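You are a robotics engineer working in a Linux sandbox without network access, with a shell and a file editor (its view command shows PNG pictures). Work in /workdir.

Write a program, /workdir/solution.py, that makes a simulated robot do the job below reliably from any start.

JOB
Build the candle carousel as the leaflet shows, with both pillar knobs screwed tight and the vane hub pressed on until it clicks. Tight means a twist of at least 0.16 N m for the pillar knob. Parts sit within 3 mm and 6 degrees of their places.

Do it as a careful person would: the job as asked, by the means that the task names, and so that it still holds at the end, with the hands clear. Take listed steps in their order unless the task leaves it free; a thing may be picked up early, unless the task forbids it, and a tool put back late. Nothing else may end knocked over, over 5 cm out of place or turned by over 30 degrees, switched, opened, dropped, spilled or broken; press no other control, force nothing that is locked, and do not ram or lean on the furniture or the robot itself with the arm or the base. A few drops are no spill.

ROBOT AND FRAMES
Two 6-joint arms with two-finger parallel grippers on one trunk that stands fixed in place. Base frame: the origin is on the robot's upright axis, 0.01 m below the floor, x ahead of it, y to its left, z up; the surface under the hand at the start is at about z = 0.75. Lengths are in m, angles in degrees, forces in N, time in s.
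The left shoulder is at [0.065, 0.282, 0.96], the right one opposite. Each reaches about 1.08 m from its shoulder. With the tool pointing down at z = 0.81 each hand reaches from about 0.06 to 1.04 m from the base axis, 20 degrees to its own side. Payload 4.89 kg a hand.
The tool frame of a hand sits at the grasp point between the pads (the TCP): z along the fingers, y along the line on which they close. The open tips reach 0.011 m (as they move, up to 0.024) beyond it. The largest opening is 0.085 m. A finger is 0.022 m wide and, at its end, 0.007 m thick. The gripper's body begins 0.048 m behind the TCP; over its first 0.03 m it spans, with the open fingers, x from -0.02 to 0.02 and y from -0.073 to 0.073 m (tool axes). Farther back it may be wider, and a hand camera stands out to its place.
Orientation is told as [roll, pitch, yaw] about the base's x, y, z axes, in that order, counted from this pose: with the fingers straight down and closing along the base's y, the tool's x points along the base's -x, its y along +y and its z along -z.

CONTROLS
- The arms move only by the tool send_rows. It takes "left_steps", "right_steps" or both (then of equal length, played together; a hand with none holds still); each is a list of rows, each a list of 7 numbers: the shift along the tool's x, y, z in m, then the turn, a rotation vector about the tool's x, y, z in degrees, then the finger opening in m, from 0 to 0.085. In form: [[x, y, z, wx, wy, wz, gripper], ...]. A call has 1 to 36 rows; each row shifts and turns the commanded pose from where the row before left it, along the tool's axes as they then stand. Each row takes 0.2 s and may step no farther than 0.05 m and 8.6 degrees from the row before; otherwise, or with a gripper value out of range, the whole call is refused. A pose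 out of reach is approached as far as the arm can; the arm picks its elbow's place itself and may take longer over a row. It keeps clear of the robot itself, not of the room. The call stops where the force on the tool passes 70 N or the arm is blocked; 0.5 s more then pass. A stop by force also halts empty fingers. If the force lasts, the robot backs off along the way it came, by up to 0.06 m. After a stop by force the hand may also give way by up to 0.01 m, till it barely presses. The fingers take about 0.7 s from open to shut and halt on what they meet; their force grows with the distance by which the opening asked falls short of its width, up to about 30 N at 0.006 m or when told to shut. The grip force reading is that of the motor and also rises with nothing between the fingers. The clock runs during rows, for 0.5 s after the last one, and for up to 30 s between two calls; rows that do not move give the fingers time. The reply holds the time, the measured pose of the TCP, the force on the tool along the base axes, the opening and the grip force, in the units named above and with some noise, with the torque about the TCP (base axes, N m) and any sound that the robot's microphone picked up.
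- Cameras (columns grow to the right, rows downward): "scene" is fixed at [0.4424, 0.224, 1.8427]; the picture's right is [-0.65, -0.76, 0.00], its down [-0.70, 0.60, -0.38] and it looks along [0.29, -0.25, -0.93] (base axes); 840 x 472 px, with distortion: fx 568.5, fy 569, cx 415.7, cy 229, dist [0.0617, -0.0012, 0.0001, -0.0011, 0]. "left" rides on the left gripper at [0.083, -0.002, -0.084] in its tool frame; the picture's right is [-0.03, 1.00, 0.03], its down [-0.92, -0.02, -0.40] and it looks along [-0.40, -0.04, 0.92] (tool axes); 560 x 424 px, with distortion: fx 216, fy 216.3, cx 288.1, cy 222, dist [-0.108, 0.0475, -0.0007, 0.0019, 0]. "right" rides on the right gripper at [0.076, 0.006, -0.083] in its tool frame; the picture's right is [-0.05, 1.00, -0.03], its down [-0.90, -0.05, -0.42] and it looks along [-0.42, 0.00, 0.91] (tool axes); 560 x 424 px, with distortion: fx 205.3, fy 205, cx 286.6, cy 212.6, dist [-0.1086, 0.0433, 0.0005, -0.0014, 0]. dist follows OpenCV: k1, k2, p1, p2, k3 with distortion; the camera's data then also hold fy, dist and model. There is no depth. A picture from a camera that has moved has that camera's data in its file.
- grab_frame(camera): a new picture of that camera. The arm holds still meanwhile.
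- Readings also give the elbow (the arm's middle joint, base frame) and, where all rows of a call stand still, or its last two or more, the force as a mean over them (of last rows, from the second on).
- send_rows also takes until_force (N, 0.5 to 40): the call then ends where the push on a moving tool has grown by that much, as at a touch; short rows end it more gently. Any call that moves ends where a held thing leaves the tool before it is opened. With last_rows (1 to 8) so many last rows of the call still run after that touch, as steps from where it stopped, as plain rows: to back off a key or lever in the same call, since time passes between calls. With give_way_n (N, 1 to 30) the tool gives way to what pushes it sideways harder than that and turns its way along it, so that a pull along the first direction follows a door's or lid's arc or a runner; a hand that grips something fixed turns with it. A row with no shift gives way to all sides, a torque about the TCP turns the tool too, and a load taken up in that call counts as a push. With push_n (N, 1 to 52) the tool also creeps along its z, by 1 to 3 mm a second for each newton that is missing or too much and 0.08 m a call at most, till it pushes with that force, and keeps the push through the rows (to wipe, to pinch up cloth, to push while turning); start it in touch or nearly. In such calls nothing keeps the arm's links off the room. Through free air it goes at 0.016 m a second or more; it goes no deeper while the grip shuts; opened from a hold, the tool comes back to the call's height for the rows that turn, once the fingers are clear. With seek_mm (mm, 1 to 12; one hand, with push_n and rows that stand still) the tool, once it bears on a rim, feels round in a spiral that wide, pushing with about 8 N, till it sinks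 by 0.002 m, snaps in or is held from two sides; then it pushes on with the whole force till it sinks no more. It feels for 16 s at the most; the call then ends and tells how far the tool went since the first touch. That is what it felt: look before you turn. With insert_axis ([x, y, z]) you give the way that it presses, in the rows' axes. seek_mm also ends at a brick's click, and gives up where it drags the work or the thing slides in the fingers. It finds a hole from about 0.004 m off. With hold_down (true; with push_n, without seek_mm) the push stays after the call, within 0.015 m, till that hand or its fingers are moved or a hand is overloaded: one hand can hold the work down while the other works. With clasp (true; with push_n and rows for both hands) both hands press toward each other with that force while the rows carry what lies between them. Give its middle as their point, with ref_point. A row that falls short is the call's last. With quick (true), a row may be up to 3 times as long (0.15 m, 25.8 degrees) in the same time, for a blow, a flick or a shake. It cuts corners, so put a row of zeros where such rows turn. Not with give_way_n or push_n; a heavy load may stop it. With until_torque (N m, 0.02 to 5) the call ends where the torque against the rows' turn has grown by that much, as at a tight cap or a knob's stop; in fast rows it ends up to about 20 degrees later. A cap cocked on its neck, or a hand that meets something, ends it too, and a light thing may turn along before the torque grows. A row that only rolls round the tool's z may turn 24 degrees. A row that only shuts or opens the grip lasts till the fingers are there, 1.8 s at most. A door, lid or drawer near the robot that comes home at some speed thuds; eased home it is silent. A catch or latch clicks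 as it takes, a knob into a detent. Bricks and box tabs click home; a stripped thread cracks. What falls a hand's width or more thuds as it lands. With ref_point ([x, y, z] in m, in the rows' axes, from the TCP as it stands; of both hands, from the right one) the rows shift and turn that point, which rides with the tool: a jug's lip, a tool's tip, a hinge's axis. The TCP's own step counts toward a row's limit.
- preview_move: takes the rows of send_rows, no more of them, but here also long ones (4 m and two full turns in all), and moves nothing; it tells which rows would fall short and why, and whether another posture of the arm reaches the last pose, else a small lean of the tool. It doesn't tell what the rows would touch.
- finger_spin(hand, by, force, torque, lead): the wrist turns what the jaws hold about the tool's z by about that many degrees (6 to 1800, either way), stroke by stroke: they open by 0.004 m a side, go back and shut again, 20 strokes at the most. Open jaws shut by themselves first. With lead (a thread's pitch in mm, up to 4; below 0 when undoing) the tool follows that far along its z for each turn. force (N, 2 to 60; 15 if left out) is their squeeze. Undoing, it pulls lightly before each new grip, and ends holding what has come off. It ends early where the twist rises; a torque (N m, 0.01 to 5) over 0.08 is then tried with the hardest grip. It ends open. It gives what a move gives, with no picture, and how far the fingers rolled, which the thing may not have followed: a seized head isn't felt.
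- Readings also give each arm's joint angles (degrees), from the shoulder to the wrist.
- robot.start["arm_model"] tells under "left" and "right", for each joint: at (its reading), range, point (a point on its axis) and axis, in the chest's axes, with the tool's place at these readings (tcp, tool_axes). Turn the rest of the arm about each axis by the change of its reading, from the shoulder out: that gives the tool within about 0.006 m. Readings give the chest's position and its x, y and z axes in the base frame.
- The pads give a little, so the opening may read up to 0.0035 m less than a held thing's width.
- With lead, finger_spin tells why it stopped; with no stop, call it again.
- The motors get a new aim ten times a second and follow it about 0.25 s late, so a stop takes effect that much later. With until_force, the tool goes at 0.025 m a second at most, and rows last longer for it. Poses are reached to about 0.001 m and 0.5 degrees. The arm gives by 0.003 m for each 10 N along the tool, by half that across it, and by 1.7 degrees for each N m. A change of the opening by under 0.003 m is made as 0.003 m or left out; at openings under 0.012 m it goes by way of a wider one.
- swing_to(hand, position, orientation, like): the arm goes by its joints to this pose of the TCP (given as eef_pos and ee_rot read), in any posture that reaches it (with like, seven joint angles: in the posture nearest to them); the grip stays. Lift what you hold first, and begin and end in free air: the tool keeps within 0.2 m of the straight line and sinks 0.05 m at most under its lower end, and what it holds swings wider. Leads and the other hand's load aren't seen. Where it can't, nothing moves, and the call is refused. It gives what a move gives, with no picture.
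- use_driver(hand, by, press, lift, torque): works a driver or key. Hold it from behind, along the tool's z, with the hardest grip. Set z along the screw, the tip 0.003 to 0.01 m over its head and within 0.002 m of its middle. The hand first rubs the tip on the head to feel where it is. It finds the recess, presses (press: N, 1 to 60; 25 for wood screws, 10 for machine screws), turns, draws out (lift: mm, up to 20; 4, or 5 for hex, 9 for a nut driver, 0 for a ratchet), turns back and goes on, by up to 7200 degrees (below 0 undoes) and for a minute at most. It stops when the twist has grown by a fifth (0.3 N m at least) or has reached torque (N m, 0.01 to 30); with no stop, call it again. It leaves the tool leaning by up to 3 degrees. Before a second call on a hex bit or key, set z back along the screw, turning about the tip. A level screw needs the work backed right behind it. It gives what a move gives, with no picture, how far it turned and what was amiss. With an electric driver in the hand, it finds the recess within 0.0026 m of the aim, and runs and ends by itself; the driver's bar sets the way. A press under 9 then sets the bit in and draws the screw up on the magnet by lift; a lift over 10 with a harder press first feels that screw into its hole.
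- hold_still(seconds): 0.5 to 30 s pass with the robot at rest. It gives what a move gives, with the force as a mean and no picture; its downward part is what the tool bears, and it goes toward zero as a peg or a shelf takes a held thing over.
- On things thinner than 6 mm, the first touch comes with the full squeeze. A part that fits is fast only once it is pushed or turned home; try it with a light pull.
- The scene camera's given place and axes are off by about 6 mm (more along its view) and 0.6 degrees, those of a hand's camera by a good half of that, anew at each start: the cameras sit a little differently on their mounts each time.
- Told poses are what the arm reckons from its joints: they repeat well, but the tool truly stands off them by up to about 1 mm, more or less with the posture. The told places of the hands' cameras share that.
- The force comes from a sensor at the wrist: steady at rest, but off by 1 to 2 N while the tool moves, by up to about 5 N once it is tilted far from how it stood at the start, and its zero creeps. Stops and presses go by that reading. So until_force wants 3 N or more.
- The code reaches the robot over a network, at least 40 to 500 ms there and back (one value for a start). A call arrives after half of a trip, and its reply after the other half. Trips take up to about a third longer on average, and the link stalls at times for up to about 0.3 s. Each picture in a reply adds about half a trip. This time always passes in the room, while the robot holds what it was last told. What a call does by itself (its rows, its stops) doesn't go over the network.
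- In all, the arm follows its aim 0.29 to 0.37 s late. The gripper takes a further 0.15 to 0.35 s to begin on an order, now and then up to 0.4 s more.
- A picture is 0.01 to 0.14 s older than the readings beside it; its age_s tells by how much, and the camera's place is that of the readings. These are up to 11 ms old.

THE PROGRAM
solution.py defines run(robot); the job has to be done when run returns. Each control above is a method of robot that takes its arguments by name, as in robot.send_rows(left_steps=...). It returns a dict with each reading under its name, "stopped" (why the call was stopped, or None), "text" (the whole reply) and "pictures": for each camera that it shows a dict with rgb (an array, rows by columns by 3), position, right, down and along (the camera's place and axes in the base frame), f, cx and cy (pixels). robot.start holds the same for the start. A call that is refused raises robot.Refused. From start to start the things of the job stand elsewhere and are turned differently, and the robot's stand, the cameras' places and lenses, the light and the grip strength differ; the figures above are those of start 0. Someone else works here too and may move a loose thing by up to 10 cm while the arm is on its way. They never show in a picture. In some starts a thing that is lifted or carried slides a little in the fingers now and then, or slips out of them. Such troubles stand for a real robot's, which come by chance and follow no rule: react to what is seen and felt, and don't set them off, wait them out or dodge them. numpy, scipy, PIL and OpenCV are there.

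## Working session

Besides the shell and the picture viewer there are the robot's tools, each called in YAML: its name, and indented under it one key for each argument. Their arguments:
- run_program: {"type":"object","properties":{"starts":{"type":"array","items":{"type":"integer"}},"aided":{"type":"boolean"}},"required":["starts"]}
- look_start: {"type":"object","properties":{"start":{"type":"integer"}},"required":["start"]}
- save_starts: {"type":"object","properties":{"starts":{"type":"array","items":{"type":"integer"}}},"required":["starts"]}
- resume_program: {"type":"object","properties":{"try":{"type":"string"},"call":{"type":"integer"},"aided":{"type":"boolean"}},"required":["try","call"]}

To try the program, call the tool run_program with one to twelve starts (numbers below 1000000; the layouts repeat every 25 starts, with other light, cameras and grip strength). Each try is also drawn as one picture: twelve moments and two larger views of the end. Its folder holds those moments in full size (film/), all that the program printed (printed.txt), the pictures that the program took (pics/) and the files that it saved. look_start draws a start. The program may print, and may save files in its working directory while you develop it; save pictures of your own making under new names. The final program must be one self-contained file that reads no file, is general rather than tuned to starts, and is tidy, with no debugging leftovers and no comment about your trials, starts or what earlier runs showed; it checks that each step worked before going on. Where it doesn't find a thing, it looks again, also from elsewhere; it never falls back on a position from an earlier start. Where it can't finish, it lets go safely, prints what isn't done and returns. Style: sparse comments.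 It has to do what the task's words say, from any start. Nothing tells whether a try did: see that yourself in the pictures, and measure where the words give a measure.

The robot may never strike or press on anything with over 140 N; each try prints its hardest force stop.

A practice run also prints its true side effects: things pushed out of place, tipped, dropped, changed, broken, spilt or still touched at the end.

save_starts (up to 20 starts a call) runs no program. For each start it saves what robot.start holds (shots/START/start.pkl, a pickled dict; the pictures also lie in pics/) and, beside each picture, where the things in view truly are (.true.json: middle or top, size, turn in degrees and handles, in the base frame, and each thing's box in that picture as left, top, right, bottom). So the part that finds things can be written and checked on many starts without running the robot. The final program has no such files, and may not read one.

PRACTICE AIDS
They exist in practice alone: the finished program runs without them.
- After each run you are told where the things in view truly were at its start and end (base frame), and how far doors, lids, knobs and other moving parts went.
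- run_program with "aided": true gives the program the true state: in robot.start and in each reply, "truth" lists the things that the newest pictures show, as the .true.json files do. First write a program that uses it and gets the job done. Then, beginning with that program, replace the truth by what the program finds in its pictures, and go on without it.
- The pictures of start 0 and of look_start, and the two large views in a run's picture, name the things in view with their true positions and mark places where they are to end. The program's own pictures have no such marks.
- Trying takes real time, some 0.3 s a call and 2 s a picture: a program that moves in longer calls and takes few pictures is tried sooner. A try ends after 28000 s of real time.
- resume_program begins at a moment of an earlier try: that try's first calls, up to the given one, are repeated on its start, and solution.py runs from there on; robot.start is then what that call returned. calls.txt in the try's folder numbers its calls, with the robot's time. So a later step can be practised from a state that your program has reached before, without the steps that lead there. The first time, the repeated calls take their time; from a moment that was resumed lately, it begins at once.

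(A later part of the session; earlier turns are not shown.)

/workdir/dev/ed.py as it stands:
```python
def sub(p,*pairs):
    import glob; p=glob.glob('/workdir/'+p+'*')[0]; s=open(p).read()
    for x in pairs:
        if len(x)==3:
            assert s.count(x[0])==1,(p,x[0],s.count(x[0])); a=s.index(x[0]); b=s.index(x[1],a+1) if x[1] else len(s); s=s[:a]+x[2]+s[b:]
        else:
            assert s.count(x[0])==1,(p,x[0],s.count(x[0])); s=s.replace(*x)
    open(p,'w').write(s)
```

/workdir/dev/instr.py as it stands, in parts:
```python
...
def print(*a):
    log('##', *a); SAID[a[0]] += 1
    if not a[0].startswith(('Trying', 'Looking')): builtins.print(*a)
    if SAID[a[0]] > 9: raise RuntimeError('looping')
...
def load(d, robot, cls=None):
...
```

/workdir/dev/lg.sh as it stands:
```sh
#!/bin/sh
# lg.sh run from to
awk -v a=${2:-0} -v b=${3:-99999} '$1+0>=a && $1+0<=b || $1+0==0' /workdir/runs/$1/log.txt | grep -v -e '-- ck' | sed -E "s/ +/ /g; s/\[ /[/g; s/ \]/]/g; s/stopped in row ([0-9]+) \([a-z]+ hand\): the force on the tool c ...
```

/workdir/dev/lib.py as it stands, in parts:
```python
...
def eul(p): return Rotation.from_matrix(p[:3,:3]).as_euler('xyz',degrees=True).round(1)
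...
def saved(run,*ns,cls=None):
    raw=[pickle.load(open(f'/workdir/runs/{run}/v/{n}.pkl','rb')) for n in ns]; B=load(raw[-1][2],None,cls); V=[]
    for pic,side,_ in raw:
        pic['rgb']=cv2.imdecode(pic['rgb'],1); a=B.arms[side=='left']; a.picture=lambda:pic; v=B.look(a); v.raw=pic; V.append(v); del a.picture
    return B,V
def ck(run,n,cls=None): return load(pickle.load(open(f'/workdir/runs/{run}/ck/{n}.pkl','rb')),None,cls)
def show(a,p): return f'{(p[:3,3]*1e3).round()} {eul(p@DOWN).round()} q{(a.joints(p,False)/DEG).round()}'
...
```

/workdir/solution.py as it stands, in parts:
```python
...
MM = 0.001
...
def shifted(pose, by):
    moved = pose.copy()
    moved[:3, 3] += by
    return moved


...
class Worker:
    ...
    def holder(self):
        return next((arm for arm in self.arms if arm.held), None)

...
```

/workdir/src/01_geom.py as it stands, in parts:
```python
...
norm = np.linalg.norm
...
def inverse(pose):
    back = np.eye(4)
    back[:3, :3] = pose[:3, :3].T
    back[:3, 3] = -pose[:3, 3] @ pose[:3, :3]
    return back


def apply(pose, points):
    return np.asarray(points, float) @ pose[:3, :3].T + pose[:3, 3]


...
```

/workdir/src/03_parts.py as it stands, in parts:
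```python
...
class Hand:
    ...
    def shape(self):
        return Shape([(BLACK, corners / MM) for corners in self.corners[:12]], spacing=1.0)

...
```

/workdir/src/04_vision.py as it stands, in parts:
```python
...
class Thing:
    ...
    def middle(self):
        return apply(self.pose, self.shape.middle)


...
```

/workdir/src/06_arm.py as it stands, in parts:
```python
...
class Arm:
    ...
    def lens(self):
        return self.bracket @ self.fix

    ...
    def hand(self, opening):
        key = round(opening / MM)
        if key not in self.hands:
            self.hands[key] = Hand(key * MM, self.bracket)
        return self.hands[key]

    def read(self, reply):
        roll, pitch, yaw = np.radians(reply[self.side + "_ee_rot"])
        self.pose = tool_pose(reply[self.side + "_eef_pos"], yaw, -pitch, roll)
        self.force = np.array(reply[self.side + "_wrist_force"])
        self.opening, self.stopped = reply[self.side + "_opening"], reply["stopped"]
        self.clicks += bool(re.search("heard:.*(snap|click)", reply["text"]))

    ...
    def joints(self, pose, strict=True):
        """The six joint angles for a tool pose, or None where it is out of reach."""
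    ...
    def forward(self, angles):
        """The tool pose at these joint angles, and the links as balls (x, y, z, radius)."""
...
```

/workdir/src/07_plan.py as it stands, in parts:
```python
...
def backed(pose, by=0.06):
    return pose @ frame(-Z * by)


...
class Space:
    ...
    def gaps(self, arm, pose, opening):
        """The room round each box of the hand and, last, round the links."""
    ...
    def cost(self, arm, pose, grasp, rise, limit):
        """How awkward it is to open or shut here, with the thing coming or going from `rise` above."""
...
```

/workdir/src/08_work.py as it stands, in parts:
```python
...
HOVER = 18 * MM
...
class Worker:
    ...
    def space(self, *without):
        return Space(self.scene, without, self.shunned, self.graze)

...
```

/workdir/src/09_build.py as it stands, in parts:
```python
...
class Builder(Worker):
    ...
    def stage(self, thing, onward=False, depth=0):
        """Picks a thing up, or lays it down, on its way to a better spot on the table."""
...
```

run_program:
  starts: [432,457,482,448,473,460]
  aided: true

```text
start 432: the program ran to its end; ended at 160 s after 70 calls; force stops 0; side effects: none; picture: runs/073_start432/film.png
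truly, at the start (base frame, m): carousel base middle [0.857, -0.326, 0.815], turned 174.0 degrees; turntable middle [0.857, -0.644, 0.816], turned -27.0 degrees; snowman middle [0.577, -0.419, 0.767], turned -158.0 degrees; fir tree middle [0.639, -0.378, 0.767], turned -12.0 degrees; fir tree middle [0.671, -0.672, 0.767], turned 17.0 degrees; pillar middle [0.763, -0.464, 0.805], turned 59.0 degrees; pillar middle [0.761, -0.504, 0.805], turned -7.0 degrees; crossbar middle [0.605, -0.207, 0.743], turned 104.0 degrees; vane middle [0.805, 0.158, 0.744], turned 179.0 degrees; vane middle [0.701, -0.255, 0.744], turned -95.0 degrees; vane middle [0.756, 0.037, 0.744], turned 71.0 degrees; vane middle [1.016, 0.026, 0.744], turned -104.0 degrees; vane middle [0.855, -0.172, 0.744], turned 148.0 degrees; vane middle [0.953, -0.118, 0.744], turned -29.0 degrees; cream tealight middle [0.571, -0.496, 0.745], turned 166.0 degrees; cream tealight middle [0.576, -0.334, 0.745], turned -106.0 degrees
truly, at the end (base frame, m): carousel base middle [0.857, -0.326, 0.815], turned 174.0 degrees; turntable middle [0.857, -0.644, 0.816], turned -27.0 degrees; snowman middle [0.577, -0.419, 0.767], turned -158.0 degrees; fir tree middle [0.639, -0.378, 0.767], turned -12.0 degrees; fir tree middle [0.671, -0.672, 0.767], turned 17.0 degrees; pillar middle [0.763, -0.464, 0.805], turned 59.0 degrees; pillar middle [0.761, -0.504, 0.805], turned -7.0 degrees; crossbar middle [0.605, -0.207, 0.743], turned 104.0 degrees; vane middle [0.805, 0.158, 0.744], turned 179.0 degrees; vane middle [0.701, -0.255, 0.744], turned -95.0 degrees; vane middle [0.756, 0.037, 0.744], turned 71.0 degrees; vane middle [0.697, -0.145, 0.744], turned 149.0 degrees; vane middle [0.855, -0.172, 0.744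], turned 148.0 degrees; vane middle [0.953, -0.118, 0.744], turned -29.0 degrees; cream tealight middle [0.571, -0.496, 0.745], turned 166.0 degrees; cream tealight middle [0.576, -0.334, 0.745], turned -106.0 degrees
far [1016.   25.  744.] low 0.13 best margin 0.04
pick True graze 2.1 margin -1.88
staged at [ 698. -145.  744.]
The carousel is built.

start 457: the program ran to its end; ended at 174 s after 82 calls; force stops 0; side effects: none; picture: runs/073_start457/film.png
truly, at the start (base frame, m): carousel base middle [0.857, -0.326, 0.812], turned 174.0 degrees; turntable middle [0.857, -0.644, 0.813], turned -27.0 degrees; snowman middle [0.577, -0.419, 0.764], turned -158.0 degrees; fir tree middle [0.639, -0.378, 0.764], turned -12.0 degrees; fir tree middle [0.671, -0.672, 0.764], turned 17.0 degrees; pillar middle [0.763, -0.464, 0.802], turned 59.0 degrees; pillar middle [0.761, -0.504, 0.802], turned -7.0 degrees; crossbar middle [0.605, -0.207, 0.74], turned 104.0 degrees; vane middle [0.805, 0.158, 0.741], turned 179.0 degrees; vane middle [0.701, -0.255, 0.741], turned -95.0 degrees; vane middle [0.756, 0.037, 0.741], turned 71.0 degrees; vane middle [1.016, 0.026, 0.741], turned -104.0 degrees; vane middle [0.855, -0.172, 0.741], turned 148.0 degrees; vane middle [0.953, -0.118, 0.741], turned -29.0 degrees; cream tealight middle [0.571, -0.496, 0.742], turned 166.0 degrees; cream tealight middle [0.576, -0.334, 0.742], turned -106.0 degrees
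truly, at the end (base frame, m): carousel base middle [0.857, -0.326, 0.812], turned 174.0 degrees; turntable middle [0.857, -0.644, 0.813], turned -27.0 degrees; snowman middle [0.577, -0.419, 0.764], turned -158.0 degrees; fir tree middle [0.639, -0.378, 0.764], turned -12.0 degrees; fir tree middle [0.671, -0.672, 0.764], turned 17.0 degrees; pillar middle [0.763, -0.464, 0.802], turned 59.0 degrees; pillar middle [0.761, -0.504, 0.802], turned -7.0 degrees; crossbar middle [0.605, -0.207, 0.74], turned 104.0 degrees; vane middle [0.805, 0.158, 0.741], turned 179.0 degrees; vane middle [0.701, -0.255, 0.741], turned -95.0 degrees; vane middle [0.756, 0.037, 0.741], turned 71.0 degrees; vane middle [0.695, -0.149, 0.745], turned 144.0 degrees; vane middle [0.855, -0.172, 0.741], turned 148.0 degrees; vane middle [0.953, -0.118, 0.741], turned -29.0 degrees; cream tealight middle [0.571, -0.496, 0.742], turned 166.0 degrees; cream tealight middle [0.576, -0.334, 0.742], turned -106.0 degrees
far [1016.   26.  740.] low -0.35 best margin 0.46
pick True graze 2.1 margin -1.47
staged at [ 694. -149.  745.]
The carousel is built.

start 482: the program ran to its end; ended at 140 s after 69 calls; force stops 0; side effects: none; picture: runs/073_start482/film.png
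truly, at the start (base frame, m): carousel base middle [0.857, -0.326, 0.828], turned 174.0 degrees; turntable middle [0.857, -0.644, 0.829], turned -27.0 degrees; snowman middle [0.577, -0.419, 0.78], turned -158.0 degrees; fir tree middle [0.639, -0.378, 0.78], turned -12.0 degrees; fir tree middle [0.671, -0.672, 0.78], turned 17.0 degrees; pillar middle [0.763, -0.464, 0.818], turned 59.0 degrees; pillar middle [0.761, -0.504, 0.818], turned -7.0 degrees; crossbar middle [0.605, -0.207, 0.756], turned 104.0 degrees; vane middle [0.805, 0.158, 0.757], turned 179.0 degrees; vane middle [0.701, -0.255, 0.757], turned -95.0 degrees; vane middle [0.756, 0.037, 0.757], turned 71.0 degrees; vane middle [1.016, 0.026, 0.757], turned -104.0 degrees; vane middle [0.855, -0.172, 0.757], turned 148.0 degrees; vane middle [0.953, -0.118, 0.757], turned -29.0 degrees; cream tealight middle [0.571, -0.496, 0.758], turned 166.0 degrees; cream tealight middle [0.576, -0.334, 0.758], turned -106.0 degrees
truly, at the end (base frame, m): carousel base middle [0.857, -0.326, 0.828], turned 174.0 degrees; turntable middle [0.857, -0.644, 0.829], turned -27.0 degrees; snowman middle [0.577, -0.419, 0.78], turned -158.0 degrees; fir tree middle [0.639, -0.378, 0.78], turned -12.0 degrees; fir tree middle [0.671, -0.672, 0.78], turned 17.0 degrees; pillar middle [0.763, -0.464, 0.818], turned 59.0 degrees; pillar middle [0.761, -0.504, 0.818], turned -7.0 degrees; crossbar middle [0.605, -0.207, 0.756], turned 104.0 degrees; vane middle [0.805, 0.158, 0.757], turned 179.0 degrees; vane middle [0.701, -0.255, 0.757], turned -95.0 degrees; vane middle [0.756, 0.037, 0.757], turned 71.0 degrees; vane middle [0.696, -0.136, 0.757], turned 176.0 degrees; vane middle [0.855, -0.172, 0.757],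 turned 148.0 degrees; vane middle [0.953, -0.118, 0.757], turned -29.0 degrees; cream tealight middle [0.571, -0.496, 0.758], turned 166.0 degrees; cream tealight middle [0.576, -0.334, 0.758], turned -106.0 degrees
far [1017.   24.  757.] low -0.33 best margin 0.54
pick True graze 2.1 margin -1.41
staged at [ 696. -138.  757.]
The carousel is built.

start 448: the program ran to its end; ended at 149 s after 70 calls; force stops 0; side effects: none; picture: runs/073_start448/film.png
truly, at the start (base frame, m): carousel base middle [0.879, -0.092, 0.809], turned -36.0 degrees; turntable middle [0.629, -0.455, 0.81], turned -99.0 degrees; snowman middle [0.579, -0.389, 0.761], turned -166.0 degrees; fir tree middle [0.705, -0.135, 0.761], turned -141.0 degrees; fir tree middle [0.972, -0.455, 0.761], turned -54.0 degrees; pillar middle [0.879, -0.301, 0.799], turned -130.0 degrees; pillar middle [0.841, -0.378, 0.799], turned -94.0 degrees; crossbar middle [0.649, -0.05, 0.737], turned -97.0 degrees; vane middle [0.795, 0.389, 0.738], turned 163.0 degrees; vane middle [0.657, 0.083, 0.738], turned 169.0 degrees; vane middle [0.733, 0.176, 0.754], turned 75.0 degrees; vane middle [0.965, 0.25, 0.738], turned 155.0 degrees; vane middle [0.918, 0.2, 0.752], turned 16.0 degrees; vane middle [1.062, 0.122, 0.738], turned -91.0 degrees; cream tealight middle [0.595, -0.282, 0.739], turned 165.0 degrees; cream tealight middle [0.625, -0.182, 0.739], turned 97.0 degrees
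truly, at the end (base frame, m): carousel base middle [0.879, -0.092, 0.809], turned -36.0 degrees; turntable middle [0.629, -0.455, 0.81], turned -99.0 degrees; snowman middle [0.579, -0.389, 0.761], turned -166.0 degrees; fir tree middle [0.705, -0.135, 0.761], turned -141.0 degrees; fir tree middle [0.972, -0.455, 0.761], turned -54.0 degrees; pillar middle [0.879, -0.301, 0.799], turned -130.0 degrees; pillar middle [0.841, -0.378, 0.799], turned -94.0 degrees; crossbar middle [0.649, -0.05, 0.737], turned -97.0 degrees; vane middle [0.795, 0.389, 0.738], turned 163.0 degrees; vane middle [0.654, 0.087, 0.738], turned 172.0 degrees; vane middle [0.733, 0.176, 0.754], turned 75.0 degrees; vane middle [0.965, 0.25, 0.738], turned 155.0 degrees; vane middle [0.918, 0.2, 0.752], turned 16.0 degrees; vane middle [0.719, -0.05, 0.738], turned -153.0 degrees; cream tealight middle [0.595, -0.282, 0.739], turned 165.0 degrees; cream tealight middle [0.625, -0.182, 0.739], turned 97.0 degrees
far [1062.  123.  739.] low -0.39 best margin 0.95
pick True graze 2.1 margin -1.01
staged at [718. -48. 739.]
The carousel is built.

start 473: the program ran to its end; ended at 151 s after 70 calls; force stops 0; side effects: none; picture: runs/073_start473/film.png
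truly, at the start (base frame, m): carousel base middle [0.879, -0.092, 0.815], turned -36.0 degrees; turntable middle [0.629, -0.455, 0.816], turned -99.0 degrees; snowman middle [0.579, -0.389, 0.767], turned -166.0 degrees; fir tree middle [0.705, -0.135, 0.767], turned -141.0 degrees; fir tree middle [0.972, -0.455, 0.767], turned -54.0 degrees; pillar middle [0.879, -0.301, 0.805], turned -130.0 degrees; pillar middle [0.841, -0.378, 0.805], turned -94.0 degrees; crossbar middle [0.649, -0.05, 0.743], turned -97.0 degrees; vane middle [0.795, 0.389, 0.743], turned 163.0 degrees; vane middle [0.657, 0.083, 0.743], turned 169.0 degrees; vane middle [0.733, 0.176, 0.759], turned 75.0 degrees; vane middle [0.965, 0.25, 0.743], turned 155.0 degrees; vane middle [0.918, 0.2, 0.758], turned 16.0 degrees; vane middle [1.062, 0.122, 0.743], turned -91.0 degrees; cream tealight middle [0.595, -0.282, 0.745], turned 165.0 degrees; cream tealight middle [0.625, -0.182, 0.745], turned 97.0 degrees
truly, at the end (base frame, m): carousel base middle [0.879, -0.092, 0.815], turned -36.0 degrees; turntable middle [0.629, -0.455, 0.816], turned -99.0 degrees; snowman middle [0.579, -0.389, 0.767], turned -166.0 degrees; fir tree middle [0.705, -0.135, 0.767], turned -141.0 degrees; fir tree middle [0.972, -0.455, 0.767], turned -54.0 degrees; pillar middle [0.879, -0.301, 0.805], turned -130.0 degrees; pillar middle [0.841, -0.378, 0.805], turned -94.0 degrees; crossbar middle [0.648, -0.049, 0.743], turned -96.0 degrees; vane middle [0.795, 0.389, 0.743], turned 163.0 degrees; vane middle [0.657, 0.083, 0.743], turned 169.0 degrees; vane middle [0.733, 0.176, 0.759], turned 75.0 degrees; vane middle [0.965, 0.25, 0.743], turned 155.0 degrees; vane middle [0.918, 0.2, 0.758],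 turned 16.0 degrees; vane middle [0.73, -0.041, 0.743], turned -123.0 degrees; cream tealight middle [0.595, -0.282, 0.745], turned 165.0 degrees; cream tealight middle [0.625, -0.182, 0.745], turned 97.0 degrees
far [1061.  123.  743.] low -0.04 best margin 0.87
pick True graze 2.1 margin -1.09
staged at [728. -40. 743.]
The carousel is built.

start 460: the program ran to its end; ended at 134 s after 69 calls; force stops 0; side effects: none; picture: runs/073_start460/film.png
truly, at the start (base frame, m): carousel base middle [0.866, -0.24, 0.825], turned -101.0 degrees; turntable middle [0.804, -0.565, 0.838], turned 37.0 degrees; snowman middle [0.753, -0.463, 0.777], turned -63.0 degrees; fir tree middle [0.715, -0.573, 0.777], turned 142.0 degrees; fir tree middle [0.804, -0.068, 0.777], turned 158.0 degrees; pillar middle [0.845, -0.426, 0.815], turned 135.0 degrees; pillar middle [0.845, -0.489, 0.815], turned -28.0 degrees; crossbar middle [0.693, -0.179, 0.753], turned 86.0 degrees; vane middle [0.822, 0.118, 0.753], turned -121.0 degrees; vane middle [0.764, 0.23, 0.753], turned -127.0 degrees; vane middle [0.764, -0.01, 0.769], turned -9.0 degrees; vane middle [1.035, 0.133, 0.753], turned -98.0 degrees; vane middle [0.934, 0.0, 0.769], turned 17.0 degrees; vane middle [0.955, -0.069, 0.769], turned 17.0 degrees; cream tealight middle [0.64, -0.196, 0.755], turned 173.0 degrees; cream tealight middle [0.691, -0.365, 0.755], turned -175.0 degrees
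truly, at the end (base frame, m): carousel base middle [0.866, -0.24, 0.825], turned -101.0 degrees; turntable middle [0.804, -0.565, 0.838], turned 37.0 degrees; snowman middle [0.753, -0.463, 0.777], turned -63.0 degrees; fir tree middle [0.715, -0.573, 0.777], turned 142.0 degrees; fir tree middle [0.804, -0.068, 0.777], turned 158.0 degrees; pillar middle [0.845, -0.426, 0.815], turned 135.0 degrees; pillar middle [0.845, -0.489, 0.815], turned -28.0 degrees; crossbar middle [0.693, -0.179, 0.753], turned 86.0 degrees; vane middle [0.822, 0.118, 0.753], turned -121.0 degrees; vane middle [0.764, 0.23, 0.753], turned -127.0 degrees; vane middle [0.764, -0.01, 0.769], turned -9.0 degrees; vane middle [0.758, -0.132, 0.753], turned -122.0 degrees; vane middle [0.934, 0.0, 0.769], turned 17.0 degrees; vane middle [0.955, -0.069, 0.769], turned 17.0 degrees; cream tealight middle [0.64, -0.196, 0.755], turned 173.0 degrees; cream tealight middle [0.691, -0.365, 0.755], turned -175.0 degrees
far [1036.  134.  753.] low -0.31 best margin 1.20
pick True graze 2.1 margin -1.88
staged at [ 758. -131.  754.]
The carousel is built.
```

```bash
cd /workdir && cat src/*.py > solution.py; python3 dev/lint.py
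```

```text
unused def run
2213 lines
```

```bash
cd /workdir && sh dev/lg.sh 073_start448 | tail -28 | cut -c1-200; cat > tmp/q3.py <<'E'
exec(open('/workdir/dev/lib.py').read())
run='073_start448'
for n in sorted(int(f[:-4]) for f in os.listdir(f'/workdir/runs/{run}/v'))[-4:]:
    pic,side,d=pickle.load(open(f'/workdir/runs/{run}/v/{n}.pkl','rb'))
    print(n,side,[(np.round(x['centre'],3).tolist(),x['yaw']) for x in pic['truth'] if 'vane' in x['name'] and x['centre'][0]<.73 and x['centre'][1]>-.2])
E
python3 tmp/q3.py
```

```text
42 send l {uf3} F [.6 0 .3] g20.0 z755.9 STOP12
43 table seen .7321 felt .7323
43 PICK vane left [1060.7 168.6 743.8] tool [-38.4 .1 81.5] cost 5.7 askew15
48 confirm vane True .73 moved [-1 .1 0] err[-1.3 .6 .7] tilt 37.0/35
51 confirm vane True .64 moved [0 .1 0] err[-1.5 .7 .7] tilt 37.0/35
56 trim 3 [-.3 -.4 .1] drift [.1 -.2 .2]
57 opening 12.5 force 31.6
58 SET vane [758.8 -25.8 743.2]
58 carry vane minx-edge 179 ends 179 top 210 legs 3
62 send l {uf3.5} F [2.2 1.5 1.3] g12.0 z758.8 STOP10
62 release at [758.6 -26 12.1] F [2.2 1.5 1.3] g12.0 31.9
65 confirm vane True .82 moved [-.3 -.1 0] err[-.8 1.6 .7] tilt 36.4/35
65 ## The carousel is built.
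70 END cpu28 mem586
37 left [([0.657, 0.083, 0.738], 169.0)]
48 left [([0.657, 0.083, 0.738], 169.0)]
51 left [([0.657, 0.083, 0.738], 169.0)]
65 left [([0.654, 0.087, 0.738], 172.0), ([0.719, -0.05, 0.738], -153.0)]
```

View /workdir/runs/073_start448/film.png

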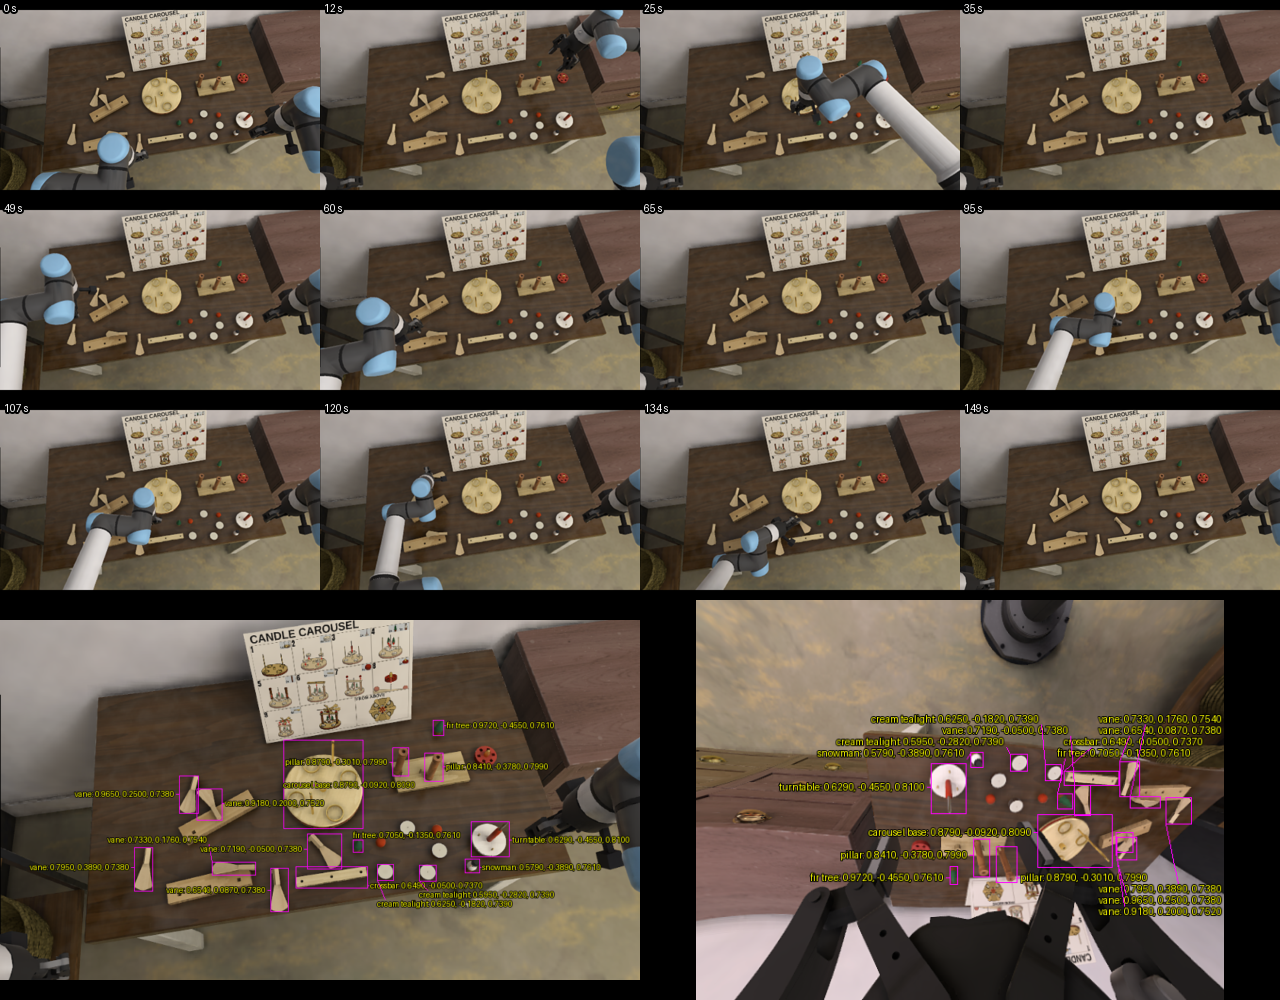

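```bash
cd /workdir && cat > tmp/q3.py <<'E'
exec(open('/workdir/dev/lib.py').read())
for run,at in (('073_start448',(.657,.083)),('073_start473',(.649,-.05))):
    n=max(int(f[:-4]) for f in os.listdir(f'/workdir/runs/{run}/v'))
    B,V=saved(run,n); arm=B.arms[1]
    t=min(B.scene.things,key=lambda t:norm(t.middle[:2]-at)); P=apply(t.pose,t.shape.cloud)
    p=backed(arm.pose,-.06); balls=arm.forward(arm.joints(p,False))[1]
    print(run,t.kind,show(arm,p),'links to it',((cdist(balls[:,:3],P).min(1)-balls[:,3]).min()*1e3).round(),'links to table',((balls[:,2]-balls[:,3]).min()-B.scene.height)*1e3,'hand',(arm.hand(.02).gaps(apply(inverse(p),P)).min()*1e3).round())
E
python3 tmp/q3.py; sed -n 40,69p src/08_work.py; sed -n 195,245p src/07_plan.py
```

```text
073_start448 vane [733. -24. 759.] [-54.  -1.  20.] q[ 12.  59.  91. 186.  48.  46.] links to it 46.0 links to table 42.884234891459094 hand -5.0
073_start473 crossbar [729. -10. 764.] [-54.  -1.  50.] q[ 18.  58.  97. 207.  73.  76.] links to it 63.0 links to table 17.5709578866331 hand -3.0
    def go(self, arm, stops):
        poses = [pose for a, b in zip([arm.aim] + stops, stops) for pose in arm.glide(a, b)]
        if poses and (not arm.follow(poses) or gap(arm.pose, stops[-1])[0] > 8 * MM):
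            arm.follow([arm.aim] * 3)
            if gap(arm.pose, stops[-1])[0] > 8 * MM:
                arm.aim = arm.pose
                raise Trouble(f"the {arm.side} arm did not arrive")
        arm.aim = between(arm.aim, arm.pose, 0.5 * bool(poses))

    def drive(self, arm, legs, grip=None):
        """Follows a route. The fingers take their new opening up in the open."""
        for leg in legs:
            self.go(arm, leg)
            if grip and grip != arm.grip:
                arm.set_grip(grip)

    def travel(self, arm, goal, then=(), grip=None):
        """Brings the tool to the goal. The other arm makes way, also for the poses that will follow."""
        other, space = self.other(arm), self.space(arm.held)
        lowest = 0.21 * any(t.lost for t in self.scene.things)
        for mover in (other, arm, other, None):
            balls = other.body(other.aim)
            if legs := apart(arm, [goal, *then], balls) and space.route(arm, goal, lowest, balls, grip):
                return self.drive(arm, legs, grip)
            if not mover or gap(other.aim, other.rest)[0] < 0.01:
                break
            waiter = self.other(mover)
            self.drive(mover, self.space(mover.held).route(mover, mover.rest, lowest, waiter.body(waiter.aim)) or [])
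        raise Trouble(f"no free way for the {arm.side} arm")

    def ladder(self, arm, pose, balls, grip=None, margin=9 * MM):
        """Poses that lead from this one up into the open, round whatever is in the way."""
        inward = unit((arm.root - pose[:3, 3]) * (1, 1, 0))
        axes = np.array([Z, inward, np.cross(Z, inward)]) * 0.02
        queue, seen, highest = [(0, (0, 0, 0), [], 0)], {(0, 0, 0)}, [pose]
        while queue and len(seen) < 600 and highest[-1][2, 3] < self.height + 0.36:
            _, cell, rungs, needed = heapq.heappop(queue)
            rung = arm.leaning(shifted(pose, cell @ axes)) if rungs else pose
            if rungs and (rung is None or not apart(arm, [rung], balls)):
                continue
            room = self.room(arm, rung, grip)
            if rungs and min(room, self.room(arm, between(rungs[-1], rung, 0.5), grip)) < needed:
                continue
            if rung[2, 3] > highest[-1][2, 3]:
                highest = rungs + [rung]
            for step in itertools.product((0, 1), (-1, 0, 1), (-1, 0, 1)):
                up, back, side = after = tuple(np.add(cell, step))
                if after not in seen:
                    seen.add(after)
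                    rank = 0.3 * (abs(side) + abs(back)) - 0.28 * back - up
                    heapq.heappush(queue, (rank, after, rungs + [rung], min(room - MM, margin)))
        if margin > 4 * MM and highest[-1][2, 3] < self.height + 0.24:
            return self.ladder(arm, pose, balls, grip, margin - 3 * MM)
        return highest

    def route(self, arm, goal, lowest, balls, grip=None):
        """Legs of poses up, across and down to the goal, clear of the things and of the other arm's balls."""
        def clear(a, b):
            poses = [a] + arm.glide(a, b, 0.025)
            return (all(self.room(arm, pose, grip) > TRANSIT for pose in [b] + poses[::3] + poses[1::3] + poses[2::3])
                    and apart(arm, poses, balls))

        def corners(rungs):
            ways = unit(np.diff([rung[:3, 3] for rung in rungs], axis=0))
            return [rung for k, rung in enumerate(rungs[1:], 1)
                    if k == len(ways) or k % 5 == 0 or ways[k - 1] @ ways[k] < 0.999]

        def nearer(pose):
            place = arm.root + unit((pose[:3, 3] - arm.root) * (1, 1, 0)) * 0.62
            return shifted(pose, (*place[:2], self.height + 0.33) - pose[:3, 3])

        balls = balls - np.outer(np.maximum(0, 0.023 - distances(arm, arm.aim, balls)), (0, 0, 0, 1))
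        ladders = self.ladder(arm, arm.aim, balls), self.ladder(arm, goal, balls, grip)
        for detour, level in itertools.product(range(3), np.arange(lowest, 0.4, 0.03) + self.height):
            up, down = (rungs[:1 + sum(rung[2, 3] < level for rung in rungs)] for rungs in ladders)
            stops = [up[-1], *([], [nearer(up[-1]), nearer(down[-1])], [arm.rest])[detour], down[-1]]
            if all(arm.joints(b) is not None and clear(a, b) for a, b in zip(stops, stops[1:])):
                return [corners(up)] + [[stop] for stop in stops[1:]] + [corners(down[::-1])]
        return None
```

```bash
cd /workdir && grep -n "class Hand" -A52 src/*.py | cut -d- -f3- ; cat >> tmp/q3.py <<'E'
    print(t.middle, t.parent, (arm.hand(.02).gaps(apply(inverse(p),P))*1e3).round(), arm.lens[:3,3]); print(apply(inverse(p),P).min(0),apply(inverse(p),P).max(0))
E
python3 tmp/q3.py
```

```text
src/03_parts.py:82:class Hand:
    """The hand at one opening."""

    def __init__(self, opening, lens):
        boxes = hand_boxes(opening, lens)
        self.axes = np.hstack([pose[:3, :3] for pose, _ in boxes])
        self.middles = np.hstack([pose[:3, 3] @ pose[:3, :3] for pose, _ in boxes])
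        self.halves = np.hstack([half for _, half in boxes])
        self.corners = np.array([apply(pose, block(*zip(-half, half))) for pose, half in boxes])

    def shape(self):
        return Shape([(BLACK, corners / MM) for corners in self.corners[:12]], spacing=1.0)

    def gaps(self, points):
        outside = abs(self.axes.T @ points.T - self.middles[:, None]) - self.halves[:, None]
        return outside.reshape(len(self.corners), 3, len(points)).max(1).min(1, initial=0.025)
073_start448 vane [733. -24. 759.] [-54.  -1.  20.] q[ 12.  59.  91. 186.  48.  46.] links to it 46.0 links to table 42.884234891459094 hand -5.0
[0.6571 0.0836 0.7396] None [25. 25. 25. 25. 25. -5. 25. 25. 25. 25. 18. 25. 25. 25.] [ 0.0761  0.002  -0.0801]
[-0.0139  0.0608 -0.1208] [ 0.083   0.1148 -0.0687]
073_start473 crossbar [729. -10. 764.] [-54.  -1.  50.] q[ 18.  58.  97. 207.  73.  76.] links to it 63.0 links to table 17.5709578866331 hand -3.0
[ 0.6486 -0.0505  0.7422] None [25. 25. 22.  6. 18. -3. 25. 25. 25. 25.  7. 25. 25. 25.] [ 0.0821  0.0043 -0.0814]
[ 0.002  -0.0031 -0.0665] [0.1632 0.0772 0.0317]
```

```bash
cd /workdir && ls runs/073_start448/ck; cat > tmp/q4.py <<'E'
exec(open('/workdir/dev/lib.py').read())
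B=ck('073_start448',58); arm=B.arms[1]; v=arm.held
t=min(B.scene.things,key=lambda t:norm(t.middle[:2]-(.657,.083))); P=apply(t.pose,t.shape.cloud)
def sd(arm,goal):
    p=goal@inverse(v.local); print('goal',goal[:3,3],show(arm,p),arm.grasp.wide)
    S=B.space(v); print((S.gaps(arm,p,arm.grasp.wide)*1e3).round(1)); print((arm.hand(.02).gaps(apply(inverse(p),P))*1e3).round(1)); print(S.cost(arm,p,arm.grasp,HOVER,99))
B.set_down=sd; B.stage(v)
E
python3 tmp/q4.py; grep -n "def hand_boxes" -A22 src/03*.py | cut -d- -f2-; sed -n 135,212p src/06_arm.py
```

```text
43.pkl
58.pkl
65.pkl
index.txt
goal [ 0.7588 -0.0258  0.7432] [734. -24. 758.] [-54.  -2.  20.] q[ 12.  59.  91. 186.  48.  46.] 0.021942857142857142
[-1.5 20.7 -2.7 -1.5 15.3 -4.7 24.7 25.  25.  25.  17.2 25.  25.  25.  43.1]
[25.  25.  25.  25.  25.  -4.2 25.  25.  25.  25.  17.2 25.  25.  25. ]
inf
59:def hand_boxes(opening, lens):
    """The hand as boxes (pose, half size) in its tool frame; the fingertips come first."""
    tip, half = tip_reach(opening), opening / 2

    def link(a, b, width, thickness):
        a, b = np.array(a, float), np.array(b, float)
        return frame((a + b) / 2, swing(Z, unit(b - a))), np.array([width, thickness, norm(b - a)]) / 2

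    boxes = [link((0, s * (half + 0.0037), tip - 0.0375), (0, s * (half + 0.0037), tip), 0.022, 0.0074)
             for s in (1, -1)]
    for s in (1, -1):
        knuckle = (0, s * 0.062, -0.070 - 0.24 * opening)
        boxes += [link((0, s * (half + 0.010), tip - 0.048), (0, s * (half + 0.010), tip - 0.006), 0.017, 0.007),
                  link((0, s * (half + 0.018), tip - 0.060), (0, s * (half + 0.018), tip - 0.039), 0.028, 0.036),
                  link((0, s * 0.0132, -0.078), (0, s * (half + 0.0085), tip - 0.039), 0.039, 0.014),
                  link(knuckle, (0, s * (half + 0.028), tip - 0.046), 0.028, 0.014)]
    camera = lens @ frame((0, 0, -0.012))
    return boxes + [link((0, 0, -0.110), (0, 0, -0.049), 0.040, 0.086),
                    link((-0.047, 0, -0.126), (-0.047, 0, -0.082), 0.024, 0.038),
                    link((0.036, 0, -0.126), camera[:3, 3], 0.012, 0.024),
                    (camera, np.array([0.015, 0.018, 0.014]))]


    def glide(self, start, end, step=0.04, turn=8.3 * DEG):
        """Poses on the way that is straight in the joints' angles."""
        a, b = self.joints(start, strict=False), self.joints(end, strict=False)
        count = len(line(start, end, step, turn))
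        while True:
            poses = [self.forward(a + (b - a) * k / count)[0] for k in range(1, count)] + [end]
            excess = np.max([np.divide(gap(p, q), (step, turn)) for p, q in zip([start] + poses, poses)])
            if excess <= 1:
                return poses
            count = math.ceil(count * excess)

    def follow(self, poses, **options):
        """Sends one row for each pose. Returns whether the arm went through without a stop."""
        for first in range(0, len(poses), 36):
            chunk = [self.aim] + poses[first:first + 36]
            steps = [inverse(a) @ b for a, b in zip(chunk, chunk[1:])]
            rows = [[*step[:3, 3].tolist(), *np.degrees(turn_of(step)).tolist(), float(self.grip)] for step in steps]
            self.read(self.robot.send_rows(**{self.side + "_steps": rows}, **options))
            self.aim = chunk[-1]
            if set(options) - {"until_force"} or self.stopped and "on the row's line" not in self.stopped:
                self.aim = self.pose
            elif self.stopped:
                way = chunk[-1][:3, 3] - chunk[0][:3, 3]
                share = (self.pose[:3, 3] - chunk[0][:3, 3]) @ way / (way @ way + 1e-9)
                self.aim = between(chunk[0], chunk[-1], np.clip(share, 0, 1))
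            if self.held and not self.gripping:
                thing = self.let_go()
                thing.lost = True
                raise Trouble(f"the {thing.kind} slipped out of the fingers")
            if self.stopped:
                return False
        return True

    def move(self, pose, step=0.02, **options):
        return self.follow(line(self.aim, pose, step), **options)

    def shift(self, by, step=0.02, **options):
        return self.move(shifted(self.aim, by), step, **options)

        self.grip = min(opening, WIDE)
        if not self.follow([self.aim] * 2):
            self.follow([self.aim] * 4)

    def settle(self):
        """The pads centre what they hold: it can only slide and turn between them."""
        pad = frame(self.grasp.pad)
        slide = inverse(pad) @ self.held.local @ self.hold @ pad
        self.held.local = pad @ frame(slide[:3, 3] * (1, 0, 1), turn_of(slide) * Y) @ inverse(self.hold @ pad)

    def pinches(self, thing):
        between_pads = block((-9, 0, 9), [0], range(-30, 0, 4)) * MM + Z * tip_reach(self.opening)
        return thing.shape.contains(apply(inverse(thing.local), between_pads), MM).any()

    def pads(self):
        """Axes between the pads, with z the way in which a held thing would sag."""
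        return frame(self.grasp.pad, Y * math.atan2(-self.pose[2, 0], -self.pose[2, 2]))

    def seek(self):
        self.follow([self.aim] * 2, push_n=8, seek_mm=3, insert_axis=(-self.aim[2, :3]).tolist())

    def spin(self, **order):
        self.read(self.robot.finger_spin(hand=self.side, **order))
        self.aim = self.pose

    def let_go(self):
        thing, self.held = self.held, None
        thing.attach(None)
        return thing

    def trim(self, point, place):
        """Brings a point of the tool to a place. Turning about the wrist is finer than shifting."""
        for _ in range(3):
            miss = place - apply(self.pose, point)
            if norm(miss * (1, 1, 0.4)) < 0.38 * MM:
                break
            wrist = apply(self.aim, -Z * HAND)
            lever = apply(self.aim, point) - wrist
```

```bash
cd /workdir && python3 - <<'E'
import sys; sys.path.insert(0,'/workdir/dev')
from ed import sub
sub('src/09',('''                return put[0], shifted(put[1], -Z * short)
''','''                return put[0] + 0.6 * short / MM, shifted(put[1], -Z * short)
'''))
E
cat > tmp/q4.py <<'E'
exec(open('/workdir/dev/lib.py').read())
for run in sorted(glob.glob('/workdir/runs/073_*')):
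  for f in sorted(glob.glob(run+'/ck/*.pkl')):
    B=load(pickle.load(open(f,'rb')),None); arm=B.holder()
    if not arm: continue
    v=arm.held
    def sd(arm,goal):
        p=goal@inverse(v.local); S=B.space(v)
        print(run[-3:],'goal',goal[:3,3],eul(goal),'to things',(arm.hand(arm.grasp.wide).gaps(apply(inverse(p),S.points)).min()*1e3).round(1),'all',(S.gaps(arm,p,arm.grasp.wide).min()*1e3).round(1))
    B.set_down=sd; B.stage(v)
E
python3 tmp/q4.py; cat src/*.py > solution.py; python3 dev/lint.py; cp solution.py bak/solution_v6.py; diff bak/solution_v5.py solution.py
```

```text
432 goal [ 0.7432 -0.1352  0.7487] [-35.5   8.5 180. ] to things 8.6 all -2.8
448 goal [0.7858 0.0113 0.7432] [-35.5   8.5 180. ] to things 24.5 all -2.7
457 goal [ 0.7426 -0.1331  0.745 ] [-35.5   8.5 180. ] to things 8.5 all -2.8
460 goal [ 0.7817 -0.0904  0.7581] [ -35.5    8.5 -120. ] to things 3.2 all -3.1
473 goal [0.7849 0.0116 0.7475] [-35.5   8.5 180. ] to things 24.8 all -3.1
482 goal [ 0.7432 -0.1363  0.7618] [-35.5   8.5 180. ] to things 9.6 all -3.2
unused def run
2213 lines
1182,1183c1182,1183
<     def __init__(self, scene, without=(), shunned=()):
<         self.height, self.shunned = scene.height, shunned
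---
>     def __init__(self, scene, without, shunned, graze):
>         self.height, self.shunned = scene.height - graze, shunned
1375c1375
<         self.shunned, self.tried_sights, self.reserved = [], [], np.zeros((0, 3))
---
>         self.shunned, self.tried_sights, self.reserved, self.graze = [], [], np.zeros((0, 3)), 0.0
1386c1386
<         return Space(self.scene, without, self.shunned)
---
>         return Space(self.scene, without, self.shunned, self.graze)
1648a1649,1652
>         if not move and self.graze < 2 * MM:
>             # Near the end of the reach the hand leans so far that a fingertip has to brush the table.
>             self.graze += 0.7 * MM
>             raise Trouble(f"the {thing.kind} is hard to get at")
1872c1876
<                 return put[0], shifted(put[1], -Z * short)
---
>                 return put[0] + 0.6 * short / MM, shifted(put[1], -Z * short)
```

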